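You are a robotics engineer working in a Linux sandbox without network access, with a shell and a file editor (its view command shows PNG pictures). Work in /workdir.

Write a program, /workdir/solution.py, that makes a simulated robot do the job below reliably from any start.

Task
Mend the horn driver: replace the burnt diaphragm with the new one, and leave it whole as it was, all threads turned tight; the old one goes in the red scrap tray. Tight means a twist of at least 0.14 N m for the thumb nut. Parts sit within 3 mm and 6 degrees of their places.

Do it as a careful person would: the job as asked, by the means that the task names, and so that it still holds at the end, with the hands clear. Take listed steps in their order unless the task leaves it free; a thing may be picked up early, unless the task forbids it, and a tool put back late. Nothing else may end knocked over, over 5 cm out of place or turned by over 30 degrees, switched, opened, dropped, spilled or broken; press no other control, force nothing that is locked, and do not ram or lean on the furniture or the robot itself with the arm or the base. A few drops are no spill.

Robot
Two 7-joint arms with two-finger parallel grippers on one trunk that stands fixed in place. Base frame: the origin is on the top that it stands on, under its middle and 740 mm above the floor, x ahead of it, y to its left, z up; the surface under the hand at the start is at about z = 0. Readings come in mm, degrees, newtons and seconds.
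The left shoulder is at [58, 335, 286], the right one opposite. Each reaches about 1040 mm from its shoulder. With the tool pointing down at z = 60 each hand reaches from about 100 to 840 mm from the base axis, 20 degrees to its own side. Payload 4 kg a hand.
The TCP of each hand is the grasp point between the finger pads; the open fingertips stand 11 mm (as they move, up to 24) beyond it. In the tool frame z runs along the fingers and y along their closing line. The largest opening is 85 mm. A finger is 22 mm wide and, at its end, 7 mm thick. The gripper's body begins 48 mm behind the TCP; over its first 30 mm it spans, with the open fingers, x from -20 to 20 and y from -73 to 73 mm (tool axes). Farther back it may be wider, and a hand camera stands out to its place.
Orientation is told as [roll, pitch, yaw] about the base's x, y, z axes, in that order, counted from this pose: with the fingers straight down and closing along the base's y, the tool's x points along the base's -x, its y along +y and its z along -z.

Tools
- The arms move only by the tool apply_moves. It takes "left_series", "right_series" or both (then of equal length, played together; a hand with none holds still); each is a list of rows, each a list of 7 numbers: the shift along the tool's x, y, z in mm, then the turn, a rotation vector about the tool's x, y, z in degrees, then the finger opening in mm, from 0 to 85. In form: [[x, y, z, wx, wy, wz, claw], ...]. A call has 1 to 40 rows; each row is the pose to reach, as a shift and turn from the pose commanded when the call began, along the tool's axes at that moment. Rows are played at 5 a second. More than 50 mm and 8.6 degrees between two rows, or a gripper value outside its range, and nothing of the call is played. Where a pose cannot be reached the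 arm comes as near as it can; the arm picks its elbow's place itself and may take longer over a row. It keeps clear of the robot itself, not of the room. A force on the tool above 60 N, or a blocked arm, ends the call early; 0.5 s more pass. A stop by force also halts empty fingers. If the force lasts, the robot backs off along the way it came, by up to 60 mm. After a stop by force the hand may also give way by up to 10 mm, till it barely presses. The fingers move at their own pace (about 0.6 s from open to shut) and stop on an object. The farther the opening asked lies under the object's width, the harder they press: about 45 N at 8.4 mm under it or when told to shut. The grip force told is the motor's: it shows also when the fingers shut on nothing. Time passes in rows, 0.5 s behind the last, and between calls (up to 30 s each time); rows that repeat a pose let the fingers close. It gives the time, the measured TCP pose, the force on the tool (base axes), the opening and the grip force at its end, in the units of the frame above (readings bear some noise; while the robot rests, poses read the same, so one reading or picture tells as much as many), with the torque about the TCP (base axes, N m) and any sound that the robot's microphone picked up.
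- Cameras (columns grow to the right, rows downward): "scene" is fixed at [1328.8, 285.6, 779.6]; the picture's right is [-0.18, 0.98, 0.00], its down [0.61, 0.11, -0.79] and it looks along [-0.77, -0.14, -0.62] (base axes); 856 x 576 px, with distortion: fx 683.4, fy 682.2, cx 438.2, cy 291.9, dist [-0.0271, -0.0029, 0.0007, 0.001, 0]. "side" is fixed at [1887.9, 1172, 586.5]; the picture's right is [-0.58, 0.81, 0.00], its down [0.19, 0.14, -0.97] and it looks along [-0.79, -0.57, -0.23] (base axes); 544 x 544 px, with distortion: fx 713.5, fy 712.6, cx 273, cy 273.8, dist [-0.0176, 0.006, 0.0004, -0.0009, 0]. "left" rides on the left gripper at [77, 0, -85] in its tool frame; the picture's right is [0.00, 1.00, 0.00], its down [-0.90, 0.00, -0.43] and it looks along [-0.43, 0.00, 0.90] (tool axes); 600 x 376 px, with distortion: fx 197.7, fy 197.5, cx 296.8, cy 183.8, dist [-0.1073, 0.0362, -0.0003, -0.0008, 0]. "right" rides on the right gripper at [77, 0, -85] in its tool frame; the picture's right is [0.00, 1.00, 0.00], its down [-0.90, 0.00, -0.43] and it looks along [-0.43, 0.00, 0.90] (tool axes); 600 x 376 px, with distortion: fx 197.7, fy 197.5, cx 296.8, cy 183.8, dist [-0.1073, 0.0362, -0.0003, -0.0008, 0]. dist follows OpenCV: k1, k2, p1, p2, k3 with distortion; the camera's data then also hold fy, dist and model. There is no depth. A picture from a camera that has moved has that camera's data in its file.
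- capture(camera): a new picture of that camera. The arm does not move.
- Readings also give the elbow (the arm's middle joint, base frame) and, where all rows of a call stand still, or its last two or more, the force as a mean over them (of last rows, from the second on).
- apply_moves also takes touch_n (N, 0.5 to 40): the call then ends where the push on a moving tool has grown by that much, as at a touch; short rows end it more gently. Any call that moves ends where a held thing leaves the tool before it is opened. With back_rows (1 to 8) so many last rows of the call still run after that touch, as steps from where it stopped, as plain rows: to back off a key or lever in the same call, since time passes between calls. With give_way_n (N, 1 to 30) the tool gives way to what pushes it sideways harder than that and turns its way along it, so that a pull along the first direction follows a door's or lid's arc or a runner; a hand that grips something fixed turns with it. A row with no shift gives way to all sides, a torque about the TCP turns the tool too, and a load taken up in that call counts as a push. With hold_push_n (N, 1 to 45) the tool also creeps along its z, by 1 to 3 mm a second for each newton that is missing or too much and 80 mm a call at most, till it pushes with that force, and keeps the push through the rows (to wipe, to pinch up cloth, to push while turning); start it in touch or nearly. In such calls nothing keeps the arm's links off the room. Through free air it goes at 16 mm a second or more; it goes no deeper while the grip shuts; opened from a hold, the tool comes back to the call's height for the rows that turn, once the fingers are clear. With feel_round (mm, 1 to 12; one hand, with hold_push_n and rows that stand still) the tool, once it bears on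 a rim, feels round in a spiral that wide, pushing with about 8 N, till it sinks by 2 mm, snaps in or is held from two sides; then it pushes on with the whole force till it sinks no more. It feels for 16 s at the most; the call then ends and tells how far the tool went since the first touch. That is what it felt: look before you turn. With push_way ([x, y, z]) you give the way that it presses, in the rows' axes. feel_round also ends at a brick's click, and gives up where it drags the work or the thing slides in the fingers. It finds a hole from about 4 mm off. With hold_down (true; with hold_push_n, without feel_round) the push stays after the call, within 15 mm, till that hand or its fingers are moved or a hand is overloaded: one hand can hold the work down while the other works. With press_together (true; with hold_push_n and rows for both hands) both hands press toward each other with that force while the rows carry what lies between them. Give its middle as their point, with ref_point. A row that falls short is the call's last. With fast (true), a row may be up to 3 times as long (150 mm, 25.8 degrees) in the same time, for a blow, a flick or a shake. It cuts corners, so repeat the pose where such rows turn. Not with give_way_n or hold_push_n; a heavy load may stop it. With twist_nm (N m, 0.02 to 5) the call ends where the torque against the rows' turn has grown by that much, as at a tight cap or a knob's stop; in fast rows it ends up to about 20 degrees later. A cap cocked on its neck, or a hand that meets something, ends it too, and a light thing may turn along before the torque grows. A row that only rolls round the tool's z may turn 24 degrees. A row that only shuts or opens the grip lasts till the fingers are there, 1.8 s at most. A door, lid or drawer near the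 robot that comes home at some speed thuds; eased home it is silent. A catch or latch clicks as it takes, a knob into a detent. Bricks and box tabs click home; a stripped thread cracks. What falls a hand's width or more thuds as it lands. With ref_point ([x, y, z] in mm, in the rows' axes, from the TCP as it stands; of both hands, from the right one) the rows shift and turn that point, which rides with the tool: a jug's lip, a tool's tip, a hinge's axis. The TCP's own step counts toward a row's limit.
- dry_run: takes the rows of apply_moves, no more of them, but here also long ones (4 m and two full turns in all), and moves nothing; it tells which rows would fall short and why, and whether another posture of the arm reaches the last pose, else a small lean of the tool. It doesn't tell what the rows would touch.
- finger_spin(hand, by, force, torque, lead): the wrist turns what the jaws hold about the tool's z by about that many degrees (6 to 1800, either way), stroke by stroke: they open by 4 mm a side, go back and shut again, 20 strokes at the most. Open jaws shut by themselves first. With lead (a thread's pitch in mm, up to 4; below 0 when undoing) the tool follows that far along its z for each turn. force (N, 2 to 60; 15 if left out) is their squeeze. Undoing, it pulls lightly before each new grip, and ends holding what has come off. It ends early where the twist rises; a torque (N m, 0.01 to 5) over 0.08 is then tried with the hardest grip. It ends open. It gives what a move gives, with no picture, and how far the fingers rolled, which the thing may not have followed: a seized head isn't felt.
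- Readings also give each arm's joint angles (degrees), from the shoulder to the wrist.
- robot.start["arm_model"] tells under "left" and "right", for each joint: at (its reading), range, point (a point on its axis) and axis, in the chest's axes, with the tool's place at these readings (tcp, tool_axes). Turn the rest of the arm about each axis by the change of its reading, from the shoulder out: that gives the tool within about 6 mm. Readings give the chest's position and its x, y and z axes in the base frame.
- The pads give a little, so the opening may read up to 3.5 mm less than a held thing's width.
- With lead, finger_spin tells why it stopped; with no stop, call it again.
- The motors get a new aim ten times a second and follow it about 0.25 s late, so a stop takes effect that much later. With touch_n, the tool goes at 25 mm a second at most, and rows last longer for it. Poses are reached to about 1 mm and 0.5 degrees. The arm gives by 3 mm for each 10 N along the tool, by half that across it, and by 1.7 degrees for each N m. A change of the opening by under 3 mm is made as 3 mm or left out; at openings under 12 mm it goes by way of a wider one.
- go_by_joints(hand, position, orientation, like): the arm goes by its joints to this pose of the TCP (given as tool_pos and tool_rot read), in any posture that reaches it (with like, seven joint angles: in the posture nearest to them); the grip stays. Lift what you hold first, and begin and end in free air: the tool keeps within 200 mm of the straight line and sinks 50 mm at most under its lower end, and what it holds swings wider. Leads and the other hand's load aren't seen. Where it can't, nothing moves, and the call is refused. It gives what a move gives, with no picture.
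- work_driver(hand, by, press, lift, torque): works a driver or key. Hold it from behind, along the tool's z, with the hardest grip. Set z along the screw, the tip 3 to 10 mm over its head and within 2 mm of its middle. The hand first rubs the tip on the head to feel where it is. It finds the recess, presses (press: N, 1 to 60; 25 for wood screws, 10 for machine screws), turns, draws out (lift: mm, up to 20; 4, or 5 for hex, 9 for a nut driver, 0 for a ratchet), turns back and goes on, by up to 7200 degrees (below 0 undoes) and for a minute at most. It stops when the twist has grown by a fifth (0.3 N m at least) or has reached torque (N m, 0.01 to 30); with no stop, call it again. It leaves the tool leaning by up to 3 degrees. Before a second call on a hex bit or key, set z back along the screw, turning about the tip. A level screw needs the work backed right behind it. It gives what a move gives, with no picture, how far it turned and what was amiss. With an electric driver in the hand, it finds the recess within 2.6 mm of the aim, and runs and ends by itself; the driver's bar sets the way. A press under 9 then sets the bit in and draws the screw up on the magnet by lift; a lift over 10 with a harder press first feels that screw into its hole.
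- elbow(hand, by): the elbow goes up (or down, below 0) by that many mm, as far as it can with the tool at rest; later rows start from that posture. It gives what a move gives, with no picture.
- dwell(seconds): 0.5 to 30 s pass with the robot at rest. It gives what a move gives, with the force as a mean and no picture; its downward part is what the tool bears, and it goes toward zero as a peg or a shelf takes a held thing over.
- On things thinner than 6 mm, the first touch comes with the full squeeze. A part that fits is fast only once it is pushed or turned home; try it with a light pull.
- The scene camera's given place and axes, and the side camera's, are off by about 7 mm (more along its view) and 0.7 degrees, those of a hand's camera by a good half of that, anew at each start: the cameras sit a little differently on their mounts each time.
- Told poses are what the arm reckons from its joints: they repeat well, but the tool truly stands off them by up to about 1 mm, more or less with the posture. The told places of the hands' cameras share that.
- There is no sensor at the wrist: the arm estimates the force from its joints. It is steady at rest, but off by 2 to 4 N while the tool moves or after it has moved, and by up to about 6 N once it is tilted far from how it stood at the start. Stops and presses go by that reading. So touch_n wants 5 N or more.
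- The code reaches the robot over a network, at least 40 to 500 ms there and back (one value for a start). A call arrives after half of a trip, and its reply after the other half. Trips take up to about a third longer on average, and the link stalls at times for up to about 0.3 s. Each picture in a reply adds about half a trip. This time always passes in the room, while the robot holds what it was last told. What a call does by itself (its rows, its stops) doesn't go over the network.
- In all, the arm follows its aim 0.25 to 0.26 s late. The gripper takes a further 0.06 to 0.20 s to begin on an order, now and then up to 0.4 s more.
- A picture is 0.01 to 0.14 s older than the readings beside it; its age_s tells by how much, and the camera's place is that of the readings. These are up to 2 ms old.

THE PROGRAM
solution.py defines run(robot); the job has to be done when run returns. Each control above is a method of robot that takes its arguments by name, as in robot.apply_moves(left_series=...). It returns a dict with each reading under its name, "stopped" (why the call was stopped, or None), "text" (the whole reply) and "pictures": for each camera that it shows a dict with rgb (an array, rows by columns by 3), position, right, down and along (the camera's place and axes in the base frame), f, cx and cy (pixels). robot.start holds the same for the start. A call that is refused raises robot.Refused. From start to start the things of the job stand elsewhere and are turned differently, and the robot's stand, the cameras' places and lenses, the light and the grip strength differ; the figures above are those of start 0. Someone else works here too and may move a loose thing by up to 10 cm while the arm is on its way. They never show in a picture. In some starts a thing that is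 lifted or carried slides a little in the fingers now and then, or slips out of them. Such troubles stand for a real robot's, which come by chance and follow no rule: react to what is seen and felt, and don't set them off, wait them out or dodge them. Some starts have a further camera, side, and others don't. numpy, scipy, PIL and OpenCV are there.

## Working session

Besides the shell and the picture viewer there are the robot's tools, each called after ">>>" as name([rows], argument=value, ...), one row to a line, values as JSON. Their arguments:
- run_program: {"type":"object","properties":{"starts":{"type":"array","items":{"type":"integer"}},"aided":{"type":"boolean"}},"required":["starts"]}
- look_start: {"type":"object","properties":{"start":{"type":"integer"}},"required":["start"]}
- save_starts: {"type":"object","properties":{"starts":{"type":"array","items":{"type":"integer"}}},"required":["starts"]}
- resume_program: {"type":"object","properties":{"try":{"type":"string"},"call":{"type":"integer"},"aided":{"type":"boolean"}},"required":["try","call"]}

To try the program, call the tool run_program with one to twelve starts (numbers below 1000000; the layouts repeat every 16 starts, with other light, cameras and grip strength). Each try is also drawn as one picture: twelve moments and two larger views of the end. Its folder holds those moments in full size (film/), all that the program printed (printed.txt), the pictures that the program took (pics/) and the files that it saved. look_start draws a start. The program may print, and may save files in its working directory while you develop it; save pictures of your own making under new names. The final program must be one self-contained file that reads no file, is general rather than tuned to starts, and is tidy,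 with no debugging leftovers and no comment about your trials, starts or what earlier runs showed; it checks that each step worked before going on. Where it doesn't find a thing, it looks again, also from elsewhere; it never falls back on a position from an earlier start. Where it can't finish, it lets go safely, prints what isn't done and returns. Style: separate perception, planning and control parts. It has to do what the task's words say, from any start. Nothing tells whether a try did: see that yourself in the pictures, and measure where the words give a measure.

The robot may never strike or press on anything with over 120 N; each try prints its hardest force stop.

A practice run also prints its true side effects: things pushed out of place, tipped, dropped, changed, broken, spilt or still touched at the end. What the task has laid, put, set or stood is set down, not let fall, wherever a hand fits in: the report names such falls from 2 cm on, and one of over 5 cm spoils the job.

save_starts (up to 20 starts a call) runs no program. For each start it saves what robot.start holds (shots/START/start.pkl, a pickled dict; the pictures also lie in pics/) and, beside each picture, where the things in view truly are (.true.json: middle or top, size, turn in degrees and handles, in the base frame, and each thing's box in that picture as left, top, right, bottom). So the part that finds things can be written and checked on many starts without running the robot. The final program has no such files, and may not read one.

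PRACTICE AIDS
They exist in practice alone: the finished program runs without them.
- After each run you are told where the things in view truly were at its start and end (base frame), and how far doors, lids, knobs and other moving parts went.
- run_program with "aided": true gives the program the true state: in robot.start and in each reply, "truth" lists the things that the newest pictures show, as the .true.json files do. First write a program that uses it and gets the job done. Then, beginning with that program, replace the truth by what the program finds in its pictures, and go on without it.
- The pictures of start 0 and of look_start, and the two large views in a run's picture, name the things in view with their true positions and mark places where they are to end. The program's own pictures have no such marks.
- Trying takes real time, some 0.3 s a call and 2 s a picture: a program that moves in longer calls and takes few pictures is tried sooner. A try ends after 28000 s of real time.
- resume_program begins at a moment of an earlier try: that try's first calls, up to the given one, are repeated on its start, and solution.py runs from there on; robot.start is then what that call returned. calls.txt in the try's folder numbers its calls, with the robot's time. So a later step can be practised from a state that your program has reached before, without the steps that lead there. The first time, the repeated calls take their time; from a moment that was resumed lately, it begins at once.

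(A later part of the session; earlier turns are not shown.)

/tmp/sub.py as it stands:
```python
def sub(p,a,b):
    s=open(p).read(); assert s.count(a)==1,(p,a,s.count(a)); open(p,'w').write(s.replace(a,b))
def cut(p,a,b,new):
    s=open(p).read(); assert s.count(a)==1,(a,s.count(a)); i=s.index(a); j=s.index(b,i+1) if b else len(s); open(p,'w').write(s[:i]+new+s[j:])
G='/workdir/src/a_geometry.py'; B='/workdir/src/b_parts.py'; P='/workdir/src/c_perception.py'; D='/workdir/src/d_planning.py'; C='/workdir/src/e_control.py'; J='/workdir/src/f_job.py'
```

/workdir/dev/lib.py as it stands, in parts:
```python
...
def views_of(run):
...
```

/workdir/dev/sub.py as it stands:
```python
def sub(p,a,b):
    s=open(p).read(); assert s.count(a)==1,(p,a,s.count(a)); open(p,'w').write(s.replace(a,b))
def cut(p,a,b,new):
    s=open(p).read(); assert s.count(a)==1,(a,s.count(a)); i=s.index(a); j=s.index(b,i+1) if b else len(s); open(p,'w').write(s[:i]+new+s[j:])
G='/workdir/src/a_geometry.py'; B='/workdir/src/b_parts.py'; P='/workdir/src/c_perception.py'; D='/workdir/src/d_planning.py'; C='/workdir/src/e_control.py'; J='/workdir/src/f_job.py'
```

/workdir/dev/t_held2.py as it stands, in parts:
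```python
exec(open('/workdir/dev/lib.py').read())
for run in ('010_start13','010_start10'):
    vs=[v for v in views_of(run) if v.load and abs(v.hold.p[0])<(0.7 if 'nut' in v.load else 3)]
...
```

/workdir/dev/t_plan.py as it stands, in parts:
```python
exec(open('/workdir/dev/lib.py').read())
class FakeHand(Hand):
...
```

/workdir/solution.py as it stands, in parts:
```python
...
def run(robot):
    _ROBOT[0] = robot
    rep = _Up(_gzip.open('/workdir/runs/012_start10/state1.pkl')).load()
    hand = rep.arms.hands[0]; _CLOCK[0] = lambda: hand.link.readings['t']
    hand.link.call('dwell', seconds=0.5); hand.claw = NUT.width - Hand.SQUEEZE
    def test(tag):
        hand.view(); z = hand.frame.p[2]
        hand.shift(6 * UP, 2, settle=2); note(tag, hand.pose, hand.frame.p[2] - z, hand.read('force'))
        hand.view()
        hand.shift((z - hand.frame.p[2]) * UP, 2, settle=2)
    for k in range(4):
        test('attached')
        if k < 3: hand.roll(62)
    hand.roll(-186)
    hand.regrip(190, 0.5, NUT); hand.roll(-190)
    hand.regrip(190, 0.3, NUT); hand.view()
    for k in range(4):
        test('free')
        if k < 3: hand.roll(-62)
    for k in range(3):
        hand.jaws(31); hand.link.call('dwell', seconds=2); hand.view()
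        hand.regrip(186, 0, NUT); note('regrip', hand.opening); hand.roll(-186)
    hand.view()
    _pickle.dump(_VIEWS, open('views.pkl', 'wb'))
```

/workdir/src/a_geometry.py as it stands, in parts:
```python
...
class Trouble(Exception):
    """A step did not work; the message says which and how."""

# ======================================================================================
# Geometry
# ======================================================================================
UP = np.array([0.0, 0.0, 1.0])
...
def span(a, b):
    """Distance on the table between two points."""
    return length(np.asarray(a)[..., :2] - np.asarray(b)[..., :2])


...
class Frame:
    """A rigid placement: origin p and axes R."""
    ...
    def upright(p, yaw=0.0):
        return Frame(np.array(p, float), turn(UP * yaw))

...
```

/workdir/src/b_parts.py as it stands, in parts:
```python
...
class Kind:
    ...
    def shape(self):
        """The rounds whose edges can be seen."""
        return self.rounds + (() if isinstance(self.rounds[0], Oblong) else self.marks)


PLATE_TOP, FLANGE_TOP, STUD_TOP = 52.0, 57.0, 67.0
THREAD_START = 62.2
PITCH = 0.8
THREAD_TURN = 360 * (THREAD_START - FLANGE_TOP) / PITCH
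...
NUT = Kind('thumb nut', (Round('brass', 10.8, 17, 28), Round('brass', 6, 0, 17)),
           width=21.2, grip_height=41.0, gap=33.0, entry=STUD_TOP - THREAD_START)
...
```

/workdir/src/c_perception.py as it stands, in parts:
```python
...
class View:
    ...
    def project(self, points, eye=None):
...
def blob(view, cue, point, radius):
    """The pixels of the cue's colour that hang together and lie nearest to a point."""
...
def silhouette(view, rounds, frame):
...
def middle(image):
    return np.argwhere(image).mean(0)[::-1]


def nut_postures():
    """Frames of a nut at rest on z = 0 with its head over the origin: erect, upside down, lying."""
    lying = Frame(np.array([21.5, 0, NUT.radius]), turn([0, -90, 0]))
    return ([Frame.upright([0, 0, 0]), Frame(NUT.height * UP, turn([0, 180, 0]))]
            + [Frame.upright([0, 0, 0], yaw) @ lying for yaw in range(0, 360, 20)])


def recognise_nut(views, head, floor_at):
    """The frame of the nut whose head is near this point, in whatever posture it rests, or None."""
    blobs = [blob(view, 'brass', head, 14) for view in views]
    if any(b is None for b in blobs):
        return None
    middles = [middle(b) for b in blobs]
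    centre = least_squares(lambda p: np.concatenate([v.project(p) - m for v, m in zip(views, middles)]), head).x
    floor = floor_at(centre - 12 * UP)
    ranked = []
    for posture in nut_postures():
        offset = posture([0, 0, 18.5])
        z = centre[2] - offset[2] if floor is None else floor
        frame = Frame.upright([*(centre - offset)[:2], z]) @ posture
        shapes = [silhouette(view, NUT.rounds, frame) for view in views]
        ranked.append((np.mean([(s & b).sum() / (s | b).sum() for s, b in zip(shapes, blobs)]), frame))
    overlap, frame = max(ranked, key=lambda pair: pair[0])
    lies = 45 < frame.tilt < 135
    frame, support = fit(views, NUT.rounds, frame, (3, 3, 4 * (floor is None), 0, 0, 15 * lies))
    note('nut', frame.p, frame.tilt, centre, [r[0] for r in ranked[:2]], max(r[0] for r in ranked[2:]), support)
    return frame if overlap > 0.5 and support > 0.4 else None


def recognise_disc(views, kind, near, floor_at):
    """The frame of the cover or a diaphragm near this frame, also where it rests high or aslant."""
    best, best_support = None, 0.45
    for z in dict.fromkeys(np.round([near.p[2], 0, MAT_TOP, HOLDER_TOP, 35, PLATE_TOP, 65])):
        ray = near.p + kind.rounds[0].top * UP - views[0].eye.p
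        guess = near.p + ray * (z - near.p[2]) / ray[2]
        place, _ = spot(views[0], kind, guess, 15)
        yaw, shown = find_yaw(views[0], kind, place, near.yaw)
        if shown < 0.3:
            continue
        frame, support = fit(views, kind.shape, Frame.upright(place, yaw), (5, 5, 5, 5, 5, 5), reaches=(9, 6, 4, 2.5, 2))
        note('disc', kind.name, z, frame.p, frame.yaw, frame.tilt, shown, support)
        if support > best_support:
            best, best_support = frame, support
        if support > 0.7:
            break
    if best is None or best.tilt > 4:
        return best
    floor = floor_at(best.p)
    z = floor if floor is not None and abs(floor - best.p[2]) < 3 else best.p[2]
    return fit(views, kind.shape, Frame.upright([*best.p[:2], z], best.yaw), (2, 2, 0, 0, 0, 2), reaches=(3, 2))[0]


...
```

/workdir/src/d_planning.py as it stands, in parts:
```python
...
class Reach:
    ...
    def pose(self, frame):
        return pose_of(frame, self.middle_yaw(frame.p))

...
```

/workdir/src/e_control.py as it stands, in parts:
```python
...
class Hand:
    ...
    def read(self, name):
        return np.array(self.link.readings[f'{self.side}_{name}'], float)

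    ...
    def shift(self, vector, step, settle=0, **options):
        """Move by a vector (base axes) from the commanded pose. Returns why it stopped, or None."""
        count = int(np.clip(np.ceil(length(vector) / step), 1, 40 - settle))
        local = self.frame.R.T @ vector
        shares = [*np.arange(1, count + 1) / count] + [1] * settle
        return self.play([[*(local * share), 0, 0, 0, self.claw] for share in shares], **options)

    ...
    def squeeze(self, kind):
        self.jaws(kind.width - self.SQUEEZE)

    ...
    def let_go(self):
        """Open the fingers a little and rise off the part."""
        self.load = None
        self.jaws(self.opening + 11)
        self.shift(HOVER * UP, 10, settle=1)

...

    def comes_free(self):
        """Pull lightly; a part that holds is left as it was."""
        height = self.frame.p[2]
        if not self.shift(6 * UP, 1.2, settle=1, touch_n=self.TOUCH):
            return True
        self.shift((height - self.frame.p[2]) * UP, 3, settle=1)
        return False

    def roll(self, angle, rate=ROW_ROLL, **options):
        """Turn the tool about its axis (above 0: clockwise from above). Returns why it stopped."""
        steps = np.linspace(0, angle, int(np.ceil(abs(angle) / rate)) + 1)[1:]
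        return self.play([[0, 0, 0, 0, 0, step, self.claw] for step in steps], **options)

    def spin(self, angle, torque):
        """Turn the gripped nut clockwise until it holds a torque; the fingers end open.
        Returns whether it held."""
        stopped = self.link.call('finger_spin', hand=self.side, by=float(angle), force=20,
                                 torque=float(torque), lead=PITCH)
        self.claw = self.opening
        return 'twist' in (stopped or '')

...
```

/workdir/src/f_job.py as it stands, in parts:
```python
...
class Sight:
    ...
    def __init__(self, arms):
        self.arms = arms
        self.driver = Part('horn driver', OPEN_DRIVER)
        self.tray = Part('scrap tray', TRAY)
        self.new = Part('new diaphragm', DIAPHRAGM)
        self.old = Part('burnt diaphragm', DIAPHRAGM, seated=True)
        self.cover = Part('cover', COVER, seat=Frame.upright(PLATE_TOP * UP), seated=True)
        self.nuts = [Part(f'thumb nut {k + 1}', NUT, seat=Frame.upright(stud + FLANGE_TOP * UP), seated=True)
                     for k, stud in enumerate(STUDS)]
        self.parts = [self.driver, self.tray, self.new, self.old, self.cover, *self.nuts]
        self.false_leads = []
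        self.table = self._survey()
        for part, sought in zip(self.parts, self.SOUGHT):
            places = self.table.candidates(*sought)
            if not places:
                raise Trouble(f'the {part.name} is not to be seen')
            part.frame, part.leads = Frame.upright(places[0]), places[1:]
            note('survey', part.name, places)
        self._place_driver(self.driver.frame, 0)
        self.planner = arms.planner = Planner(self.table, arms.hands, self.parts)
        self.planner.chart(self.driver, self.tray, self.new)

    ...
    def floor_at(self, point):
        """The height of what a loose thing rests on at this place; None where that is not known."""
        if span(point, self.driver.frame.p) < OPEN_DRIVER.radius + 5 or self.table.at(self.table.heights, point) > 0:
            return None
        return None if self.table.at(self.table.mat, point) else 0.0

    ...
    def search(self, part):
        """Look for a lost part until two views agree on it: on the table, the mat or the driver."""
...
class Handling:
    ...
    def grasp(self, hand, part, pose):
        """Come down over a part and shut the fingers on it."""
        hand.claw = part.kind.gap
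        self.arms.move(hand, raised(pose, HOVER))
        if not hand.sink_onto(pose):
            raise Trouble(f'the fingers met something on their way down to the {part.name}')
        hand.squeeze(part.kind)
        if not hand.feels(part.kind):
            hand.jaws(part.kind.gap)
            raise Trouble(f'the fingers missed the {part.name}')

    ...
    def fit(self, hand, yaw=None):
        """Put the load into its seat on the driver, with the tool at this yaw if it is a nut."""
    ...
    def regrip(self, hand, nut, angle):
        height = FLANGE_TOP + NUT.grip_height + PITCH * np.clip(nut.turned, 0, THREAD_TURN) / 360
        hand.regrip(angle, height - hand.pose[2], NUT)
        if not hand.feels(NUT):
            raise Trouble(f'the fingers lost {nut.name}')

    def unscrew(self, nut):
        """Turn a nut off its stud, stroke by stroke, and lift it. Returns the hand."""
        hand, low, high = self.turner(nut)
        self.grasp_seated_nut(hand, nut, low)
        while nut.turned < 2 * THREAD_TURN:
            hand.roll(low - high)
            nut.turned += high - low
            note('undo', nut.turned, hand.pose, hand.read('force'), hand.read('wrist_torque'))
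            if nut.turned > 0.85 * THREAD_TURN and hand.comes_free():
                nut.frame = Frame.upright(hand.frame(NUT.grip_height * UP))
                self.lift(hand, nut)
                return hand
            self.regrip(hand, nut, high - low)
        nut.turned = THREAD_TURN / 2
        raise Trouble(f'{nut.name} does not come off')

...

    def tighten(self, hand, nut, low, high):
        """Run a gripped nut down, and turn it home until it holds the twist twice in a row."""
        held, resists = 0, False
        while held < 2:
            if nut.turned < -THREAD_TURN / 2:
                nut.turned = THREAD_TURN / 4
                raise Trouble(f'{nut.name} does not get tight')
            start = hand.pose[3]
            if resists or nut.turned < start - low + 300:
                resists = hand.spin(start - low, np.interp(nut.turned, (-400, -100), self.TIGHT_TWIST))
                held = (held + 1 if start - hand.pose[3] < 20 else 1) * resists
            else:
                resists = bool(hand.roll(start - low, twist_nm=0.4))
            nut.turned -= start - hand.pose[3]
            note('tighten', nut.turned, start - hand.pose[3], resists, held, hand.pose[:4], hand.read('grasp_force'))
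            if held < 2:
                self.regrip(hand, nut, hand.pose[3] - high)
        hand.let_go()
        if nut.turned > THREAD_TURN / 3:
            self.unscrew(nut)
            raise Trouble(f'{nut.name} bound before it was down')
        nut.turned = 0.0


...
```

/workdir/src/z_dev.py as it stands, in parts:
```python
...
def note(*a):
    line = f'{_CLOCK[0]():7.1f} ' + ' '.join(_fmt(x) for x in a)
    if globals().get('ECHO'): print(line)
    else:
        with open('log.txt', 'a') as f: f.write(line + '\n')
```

View /tmp/a.png

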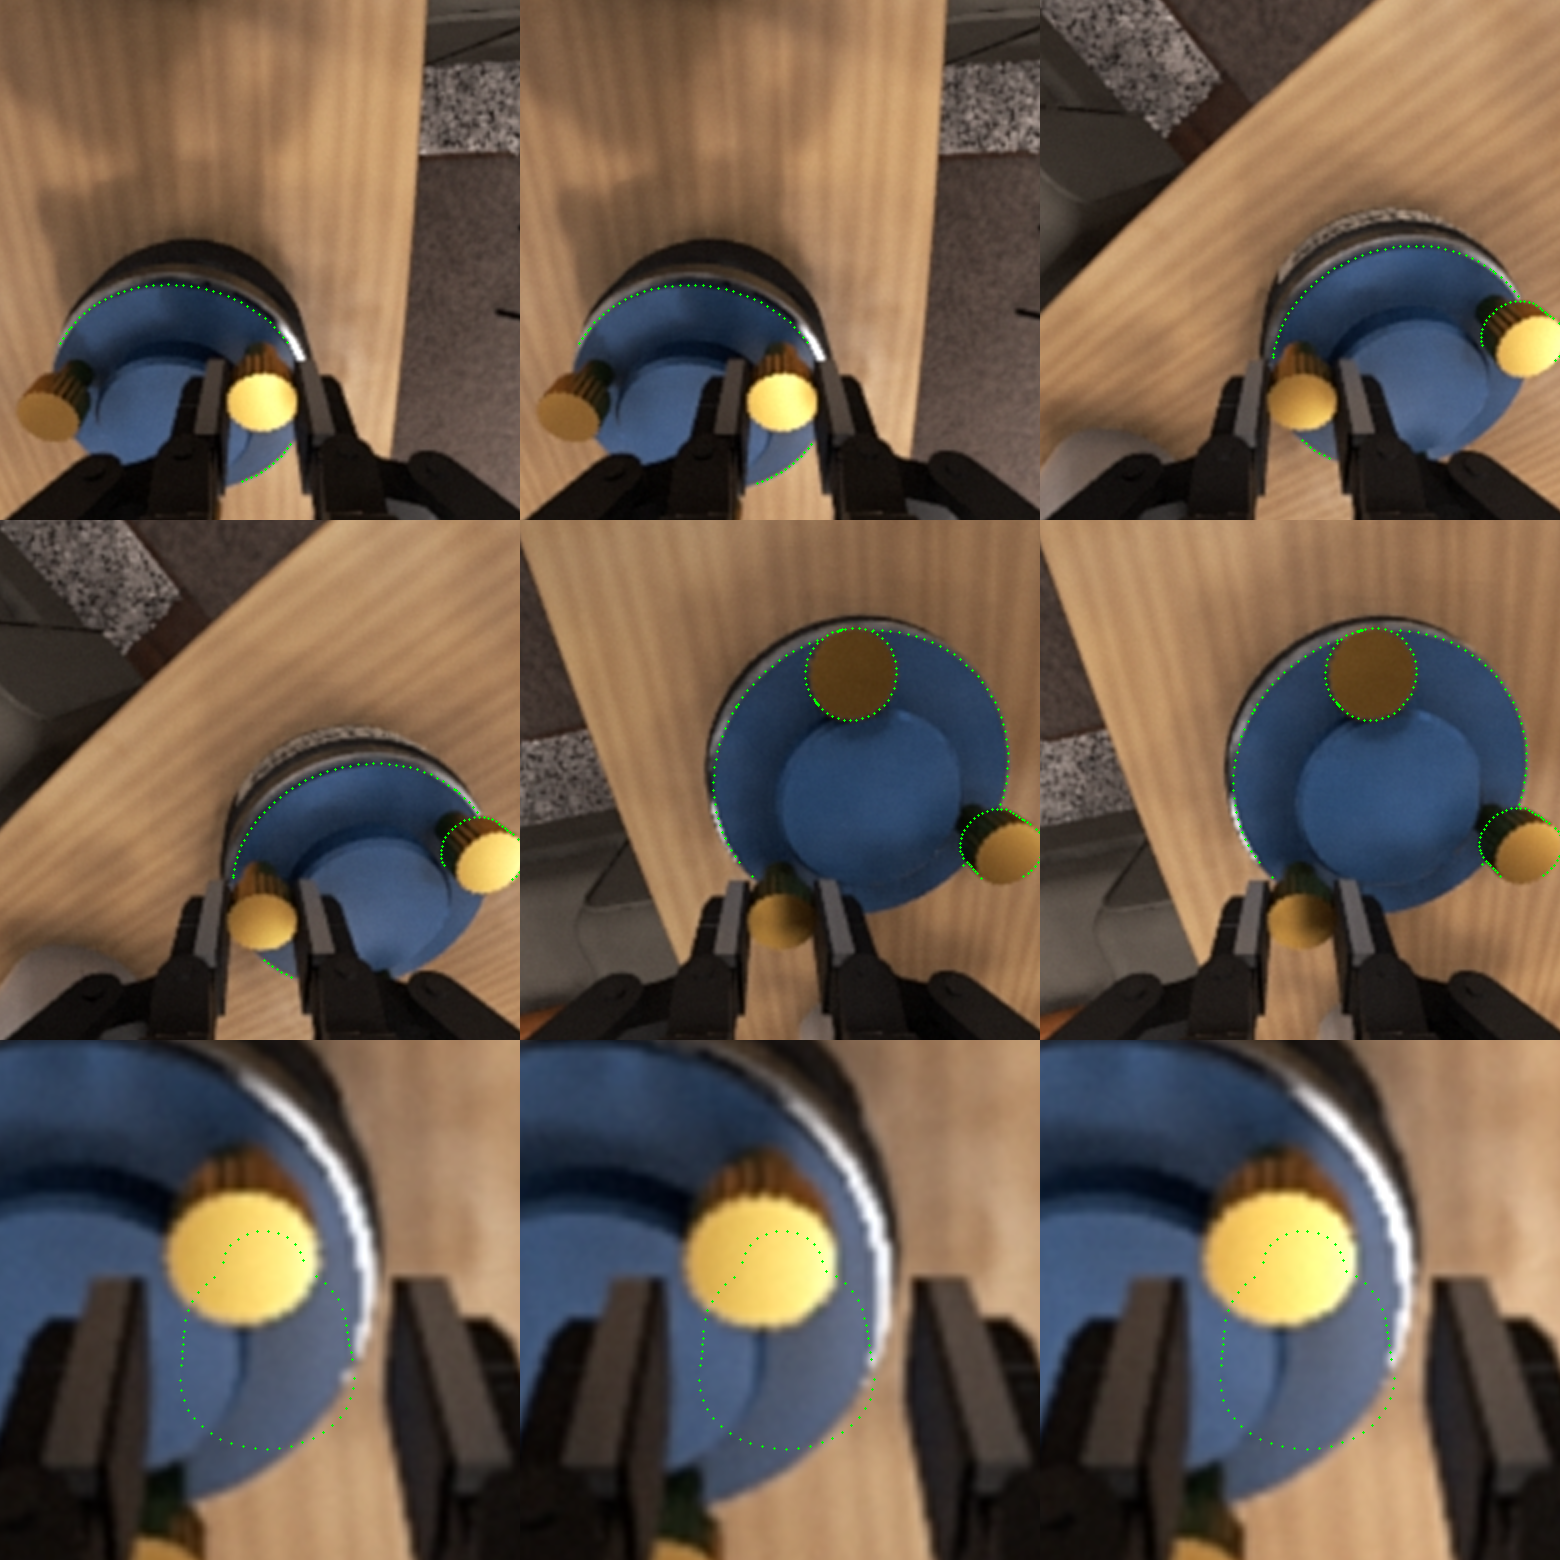

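```bash
cd /workdir && python3 - <<'E'
exec(open('/workdir/dev/sub.py').read())
cut(C,"    def comes_free(self):","    def roll(",'''    def comes_free(self):
        """Pull lightly and see whether the tool rises; a part that holds is left as it was."""
        height, pull = self.frame.p[2], 6.5
        stopped = self.shift(pull * UP, 1.3, settle=1, touch_n=self.TOUCH)
        rise = self.frame.p[2] - height
        note('pull', stopped, rise, self.read('force'))
        if not stopped and rise > pull / 2:
            return True
        self.shift(-(rise if stopped else pull) * UP, 3, settle=1)
        return False

''')
cut(P,"def recognise_nut","def recognise_disc",'''def recognise_nut(views, head, floor_at):
    """The frame of the nut whose head is near this point, in whatever posture it rests, or None."""
    blobs = [blob(view, 'brass', head, 14) for view in views]
    if any(b is None for b in blobs):
        return None

    def centre_of(shapes):
        middles = [middle(shape) for shape in shapes]
        return least_squares(lambda p: np.concatenate([v.project(p) - m for v, m in zip(views, middles)]), head).x

    centre = centre_of(blobs)
    floor = floor_at(centre - 12 * UP)
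    ranked = []
    for posture in nut_postures():
        frame = Frame.upright(centre - posture(22 * UP)) @ posture
        shapes = [silhouette(view, NUT.rounds, frame) for view in views]
        if all(shape.any() for shape in shapes):
            place = centre - posture(22 * UP) + centre - centre_of(shapes)
            frame = Frame.upright([*place[:2], place[2] if floor is None else floor]) @ posture
            shapes = [silhouette(view, NUT.rounds, frame) for view in views]
        ranked.append((np.mean([(s & b).sum() / (s | b).sum() for s, b in zip(shapes, blobs)]), frame))
    overlap, frame = max(ranked, key=lambda pair: pair[0])
    lies = 45 < frame.tilt < 135
    frame, support = fit(views, NUT.rounds, frame, (3, 3, 4 * (floor is None), 0, 0, 15 * lies))
    note('nut', frame.p, frame.tilt, centre, [r[0] for r in ranked[:2]], max(r[0] for r in ranked[2:]), support)
    return frame if overlap > 0.5 and support > 0.4 else None


''')
sub(B,"THREAD_START = 62.2","THREAD_START = 61.85")
sub(J,"if nut.turned > 0.85 * THREAD_TURN and hand.comes_free():","if nut.turned > 0.95 * THREAD_TURN and hand.comes_free():")
cut(J,"    def tighten(self, hand, nut, low, high):","# ======================================================================================\n# The job: its steps",'''    def tighten(self, hand, nut, low, high):
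        """Run a gripped nut down, and turn it home until it holds the twist twice in a row."""
        held, resists = 0, False
        while held < 2 and nut.turned > -THREAD_TURN / 2:
            start = hand.pose[3]
            if resists or nut.turned < start - low + 120:
                resists = hand.spin(start - low, np.interp(nut.turned, (-600, -300), self.TIGHT_TWIST))
                held = (held + 1 if start - hand.pose[3] < 20 else 1) * resists
            else:
                resists = bool(hand.roll(start - low, twist_nm=0.4))
            nut.turned -= start - hand.pose[3]
            note('tighten', nut.turned, start - hand.pose[3], resists, held, hand.pose[:4])
            if held < 2:
                self.regrip(hand, nut, hand.pose[3] - high)
        hand.let_go()
        if held < 2 or nut.turned > THREAD_TURN / 4:
            nut.turned = nut.turned if held else THREAD_TURN
            self.unscrew(nut)
            raise Trouble(f'{nut.name} did not run down its thread')
        nut.turned = 0.0


''')
sub(J,"""        hand.squeeze(part.kind)
""","""        hand.squeeze(part.kind)
        note('grasp', part.name, hand.opening, hand.read('grasp_force'))
""")
E
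cat > /tmp/t.py <<'E'
exec(open('/workdir/dev/lib.py').read())
import re
for run in ('012_start10','012_start4','011_start0','010_start10'):
    vs=views_of(run); L=open(f'runs/{run}/log.txt').read().splitlines(); last=[]; n=0
    for l in L:
        m=re.search(r'view (\d+)',l)
        if m: last.append(int(m.group(1)))
        m=re.search(r'[\d.] nut \[.*?\] [\d.]+ \[(.*?)\]',l)
        if m and n<5:
            n+=1
            c=np.array(eval(m.group(1))); pair=[vs[i] for i in last[-2:]]
            t=min((t for t in pair[1].d['truth'] if t['name']=='thumb nut'),key=lambda t:span(t['centre'],c))
            print(run,t['centre'],end=' '); recognise_nut(pair,c+[1,2,2],lambda p:None if c[2]>40 or n%2 else 0.)
E
python3 /tmp/t.py | cut -c1-170
```

```text
012_start10 [335.0, 115.0, 14.0]     0.0 nut [334.96, 114.96, -0.05] 0.0 [335.28, 114.89, 21.48] [0.86, 0.85] 0.62 0.92
012_start10 [236.0, 356.0, 75.0]     0.0 nut [236.09, 356.32, 106.98] 180.0 [235.41, 356.88, 86.23] [0.73, 0.73] 0.56 0.59
012_start10 [236.0, 356.0, 75.0]     0.0 nut [235.55, 356.81, 105.0] 180.0 [235.42, 357.28, 85.53] [0.69, 0.71] 0.54 0.74
012_start10 [236.0, 356.0, 75.0]     0.0 nut [235.42, 356.67, 105.94] 180.0 [235.24, 357.35, 85.57] [0.71, 0.73] 0.55 0.75
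012_start10 [229.0, 347.0, 75.0]     0.0 nut [229.5, 346.74, 104.94] 180.0 [229.96, 346.7, 81.93] [0.74, 0.77] 0.56 0.82
012_start4 [381.0, 221.0, 14.0]     0.0 nut [380.42, 220.42, -0.31] 0.0 [381.12, 219.76, 19.79] [0.9, 0.89] 0.65 0.93
012_start4 [365.0, 295.0, 14.0]     0.0 nut [364.85, 294.97, 0.0] 0.0 [365.5, 294.64, 20.36] [0.88, 0.75] 0.68 0.97
012_start4 [230.0, 130.0, 14.0]     0.0 nut [230.05, 129.88, 44.54] 180.0 [229.5, 129.95, 23.65] [0.81, 0.81] 0.63 0.78
011_start0 [545.0, 444.0, 14.0]     0.0 nut [545.38, 444.74, -0.25] 0.0 [545.11, 444.15, 20.86] [0.9, 0.88] 0.63 0.96
011_start0 [395.0, 250.0, 14.0]     0.0 nut [394.89, 250.41, 0.0] 0.0 [394.52, 249.25, 19.24] [0.88, 0.77] 0.68 0.96
011_start0 [500.0, 400.0, 14.0]     0.0 nut [500.2, 400.06, 44.91] 180.0 [499.66, 399.39, 20.43] [0.88, 0.89] 0.63 0.86
010_start10 [333.0, 115.0, 14.0]     0.0 nut [333.47, 114.79, 0.84] 0.0 [332.92, 114.72, 21.6] [0.87, 0.86] 0.63 0.92
010_start10 [333.0, 115.0, 14.0]     0.0 nut [333.41, 115.15, 0.0] 0.0 [333.77, 115.08, 21.34] [0.88, 0.72] 0.66 0.91
010_start10 [337.0, 115.0, 14.0]     0.0 nut [337.55, 115.47, -0.79] 0.0 [337.71, 115.42, 20.75] [0.87, 0.86] 0.63 0.91
010_start10 [336.0, 115.0, 14.0]     0.0 nut [336.1, 115.19, 0.0] 0.0 [336.62, 115.16, 21.03] [0.88, 0.73] 0.68 0.91
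010_start10 [335.0, 115.0, 14.0]     0.0 nut [334.99, 114.92, 0.07] 0.0 [335.53, 114.9, 21.17] [0.86, 0.86] 0.63 0.89
```

```bash
cd /workdir && wc -l src/*.py && cat src/a_geometry.py src/b_parts.py
```

```text
   134 src/a_geometry.py
   118 src/b_parts.py
   531 src/c_perception.py
   401 src/d_planning.py
   202 src/e_control.py
   621 src/f_job.py
    13 src/z_dev.py
    74 src/z_hooks.py
  2094 total
"""Mend the horn driver: swap its burnt diaphragm for the new one and close it up tight.

Parts: geometry, perception, planning, control and the job. Units are mm, degrees and newtons.
"""
from contextlib import suppress
from copy import copy
from dataclasses import dataclass, replace
from itertools import product

import cv2
import numpy as np
from scipy import ndimage
from scipy.optimize import least_squares
from scipy.spatial.transform import Rotation


class Trouble(Exception):
    """A step did not work; the message says which and how."""


# ======================================================================================
# Geometry
# ======================================================================================

UP = np.array([0.0, 0.0, 1.0])
TOOL_DOWN = np.diag([-1.0, 1.0, -1.0])


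def turn(rotvec):
    return Rotation.from_rotvec(rotvec, degrees=True).as_matrix()


def rotvec(matrix):
    return Rotation.from_matrix(matrix).as_rotvec(degrees=True)


def wrap(angle, period=360.0):
    return (angle + period / 2) % period - period / 2


def polar(radius, angle, z=0.0):
    a = np.radians(angle)
    return np.stack(np.broadcast_arrays(radius * np.cos(a), radius * np.sin(a), z), -1)


def bearing(vector):
    vector = np.asarray(vector)
    return np.degrees(np.arctan2(vector[..., 1], vector[..., 0]))


def length(vector):
    return np.linalg.norm(vector, axis=-1)


def span(a, b):
    """Distance on the table between two points."""
    return length(np.asarray(a)[..., :2] - np.asarray(b)[..., :2])


def tipping(axis):
    """Rotation vector of the shortest turn that takes the vertical to this unit axis."""
    normal = np.cross(UP, axis)
    return normal / max(length(normal), 1e-9) * np.degrees(np.arccos(np.clip(axis[2], -1, 1)))


@dataclass
class Frame:
    """A rigid placement: origin p and axes R."""
    p: np.ndarray
    R: np.ndarray

    @staticmethod
    def upright(p, yaw=0.0):
        return Frame(np.array(p, float), turn(UP * yaw))

    def __call__(self, points):
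        return np.asarray(points) @ self.R.T + self.p

    def __matmul__(self, other):
        return Frame(self(other.p), self.R @ other.R)

    def inverse(self):
        return Frame(-self.R.T @ self.p, self.R.T)

    def shifted(self, change):
        """Moved by change[:3] and turned about its origin by change[3:], in the outer axes."""
        return Frame(self.p + change[:3], turn(change[3:]) @ self.R)

    @property
    def yaw(self):
        return bearing((turn(-tipping(self.R[:, 2])) @ self.R)[:, 0])

    @property
    def tilt(self):
        return np.degrees(np.arccos(np.clip(self.R[2, 2], -1, 1)))


# A tool pose is [x, y, z, yaw, lean_x, lean_y]: fingers down and turned by yaw, which counts
# whole turns of the wrist, then tipped by the lean, a level rotation vector.

def tool_pose(p, yaw, lean=(0.0, 0.0)):
    return np.array([*p, yaw, *lean[:2]], float)


def tool_axes(pose):
    pose = np.asarray(pose)
    lean = np.concatenate([pose[..., 4:], np.zeros_like(pose[..., :1])], -1)
    return turn(lean) @ turn(pose[..., 3:4] * UP) @ TOOL_DOWN


def tool_frame(pose):
    return Frame(pose[:3], tool_axes(pose))


def pose_of(frame, near_yaw):
    """The tool pose of a frame, with the yaw that lies nearest to near_yaw."""
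    upright = Frame(frame.p, frame.R @ TOOL_DOWN)
    return tool_pose(frame.p, near_yaw + wrap(upright.yaw - near_yaw), tipping(upright.R[:, 2]))


def raised(pose, by):
    return pose + np.array([0, 0, by, 0, 0, 0])


def between(waypoints, step, turn_step):
    """Poses along straight legs through the waypoints, without the first."""
    poses = []
    for a, b in zip(waypoints, waypoints[1:]):
        change = b - a
        count = np.ceil(max(length(change[:3]) / step, length(change[3:]) / turn_step, 1e-6))
        poses += [a + change * k / count for k in range(1, int(count) + 1)]
    return np.array(poses)


@dataclass(frozen=True)
class Round:
    """An upright cylinder of a part, in the part's own frame, and the cue that shows its edge."""
    cue: str
    radius: float
    foot: float
    top: float
    x: float = 0.0
    y: float = 0.0

    def at(self, point):
        return replace(self, foot=self.foot + point[2], top=self.top + point[2],
                       x=self.x + point[0], y=self.y + point[1])

    def rim(self, angles, z):
        return polar(self.radius, angles, z) + [self.x, self.y, 0]

    def holds(self, points, margin):
        return ((span(points, (self.x, self.y)) < self.radius + margin)
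                & (points[..., 2] > self.foot - margin) & (points[..., 2] < self.top + margin))

    def edges(self, eye):
        """Samples of the edges that show from eye: points, tangents and outward directions."""
        angles = np.linspace(0, 360, int(np.clip(4 * self.radius, 20, 120)), endpoint=False)
        radial, along = polar(1, angles), polar(1, angles + 90)
        if self.foot == self.top or self.cue == 'steel':
            return self.rim(angles, self.top), along, radial
        centre = np.array([self.x, self.y, (self.foot + self.top) / 2])
        flank_seen = ((eye - self.rim(angles, 0)) * radial).sum(1) > 0
        pieces = []
        for z, end_seen in ((self.top, eye[2] > self.top), (self.foot, eye[2] < self.foot)):
            keep = flank_seen != end_seen
            pieces.append((self.rim(angles[keep], z), along[keep], self.rim(angles[keep], z) - centre))
        if span(eye, centre) > self.radius:
            heights = np.arange(self.foot + 1.5, self.top - 1, 1.5)
            ones = np.ones((len(heights), 1))
            spread = np.degrees(np.arccos(self.radius / span(eye, centre)))
            for angle in bearing(eye - centre) + np.array([-spread, spread]):
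                pieces.append((self.rim(angle, heights), ones * UP, ones * polar(1, angle)))
        return tuple(np.concatenate(column) for column in zip(*pieces))


@dataclass(frozen=True)
class Oblong(Round):
    """A level rectangle; radius is that of a disc of about its area."""
    half_sides: tuple = (0.0, 0.0)

    def edges(self, eye):
        pieces = []
        for k in range(4):
            outward, along = polar(1, 90.0 * k), polar(1, 90.0 * k + 90)
            steps = np.linspace(-0.65, 0.65, 6 + int(self.radius / 3))[:, None] * self.half_sides[1 - k % 2]
            points = outward * self.half_sides[k % 2] + steps * along + [self.x, self.y, self.top]
            pieces.append((points, 0 * points + along, 0 * points + outward))
        return tuple(np.concatenate(column) for column in zip(*pieces))


@dataclass(frozen=True)
class Kind:
    """Shape of a part (origin: the middle of its foot) and how the fingers take it."""
    name: str
    rounds: tuple          # the first is the one to look for
    marks: tuple = ()      # rounds off the axis, which tell the yaw
    period: float = 360.0  # yaw after which it looks the same
    width: float = 0.0     # between the pads
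    grip_height: float = 0.0
    gap: float = 0.0       # finger opening to come and go with
    entry: float = 0.0     # how far it sinks onto the driver from the first contact

    @property
    def radius(self):
        return max(r.radius for r in self.rounds)

    @property
    def height(self):
        return max(r.top for r in self.rounds + self.marks)

    @property
    def shape(self):
        """The rounds whose edges can be seen."""
        return self.rounds + (() if isinstance(self.rounds[0], Oblong) else self.marks)


PLATE_TOP, FLANGE_TOP, STUD_TOP = 52.0, 57.0, 67.0
THREAD_START = 61.85
PITCH = 0.8
THREAD_TURN = 360 * (THREAD_START - FLANGE_TOP) / PITCH
STUDS = polar(42.0, np.array([90.0, 210.0, 330.0]))
MAT_TOP, TRAY_FLOOR, HOLDER_TOP = 12.0, 15.0, 20.0

NUT = Kind('thumb nut', (Round('brass', 10.8, 17, 28), Round('brass', 6, 0, 17)),
           width=21.2, grip_height=41.0, gap=33.0, entry=STUD_TOP - THREAD_START)
COVER = Kind('cover', (Round('blue', 52, 0, 5), Round(None, 30.5, 5, 19)),
             tuple(Round('hole', 3, 5, 5).at(stud) for stud in STUDS), 120.0,
             width=60.8, grip_height=28.0, gap=74.0, entry=STUD_TOP - PLATE_TOP)
DIAPHRAGM = Kind('diaphragm', (Round('black', 25, 0, 12),),
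                 (Oblong('red', 5, 13, 13, 0, -20.5, (5.5, 4.3)),),
                 width=50.0, grip_height=26.5, gap=62.0, entry=4.0)
TRAY = Kind('scrap tray', (Oblong('red', 58, 21, 21, 0, 0, (57.5, 50)),),
            tuple(Round('red', 6, 21, 21, x, y) for x in (-49, 49) for y in (-41, 41)), 180.0)
OPEN_DRIVER = Kind('horn driver', (Round('steel', 54.5, 46, PLATE_TOP), Round('black', 57.5, 0, 46)),
                   (Round('red', 3.8, PLATE_TOP, PLATE_TOP, 0, -37),))


def closed_driver(nuts_on):
    """The driver with its cover on, and a nut on each stud whose flag is set."""
    marks = []
    for stud, on in zip(STUDS, nuts_on):
        marks.append(NUT.rounds[0].at(stud + UP * FLANGE_TOP) if on
                     else Round('stud', 2.4, FLANGE_TOP, STUD_TOP - 0.5).at(stud))
    return Kind('horn driver', tuple(r.at(UP * PLATE_TOP) for r in COVER.rounds), tuple(marks), 120.0)


def fingertip(opening):
    """How far the fingertips stand beyond the TCP: the fingers swing on 57 mm links."""
    return np.sqrt(57.0 ** 2 - (opening / 2 - 5.5) ** 2) - 32.4
```

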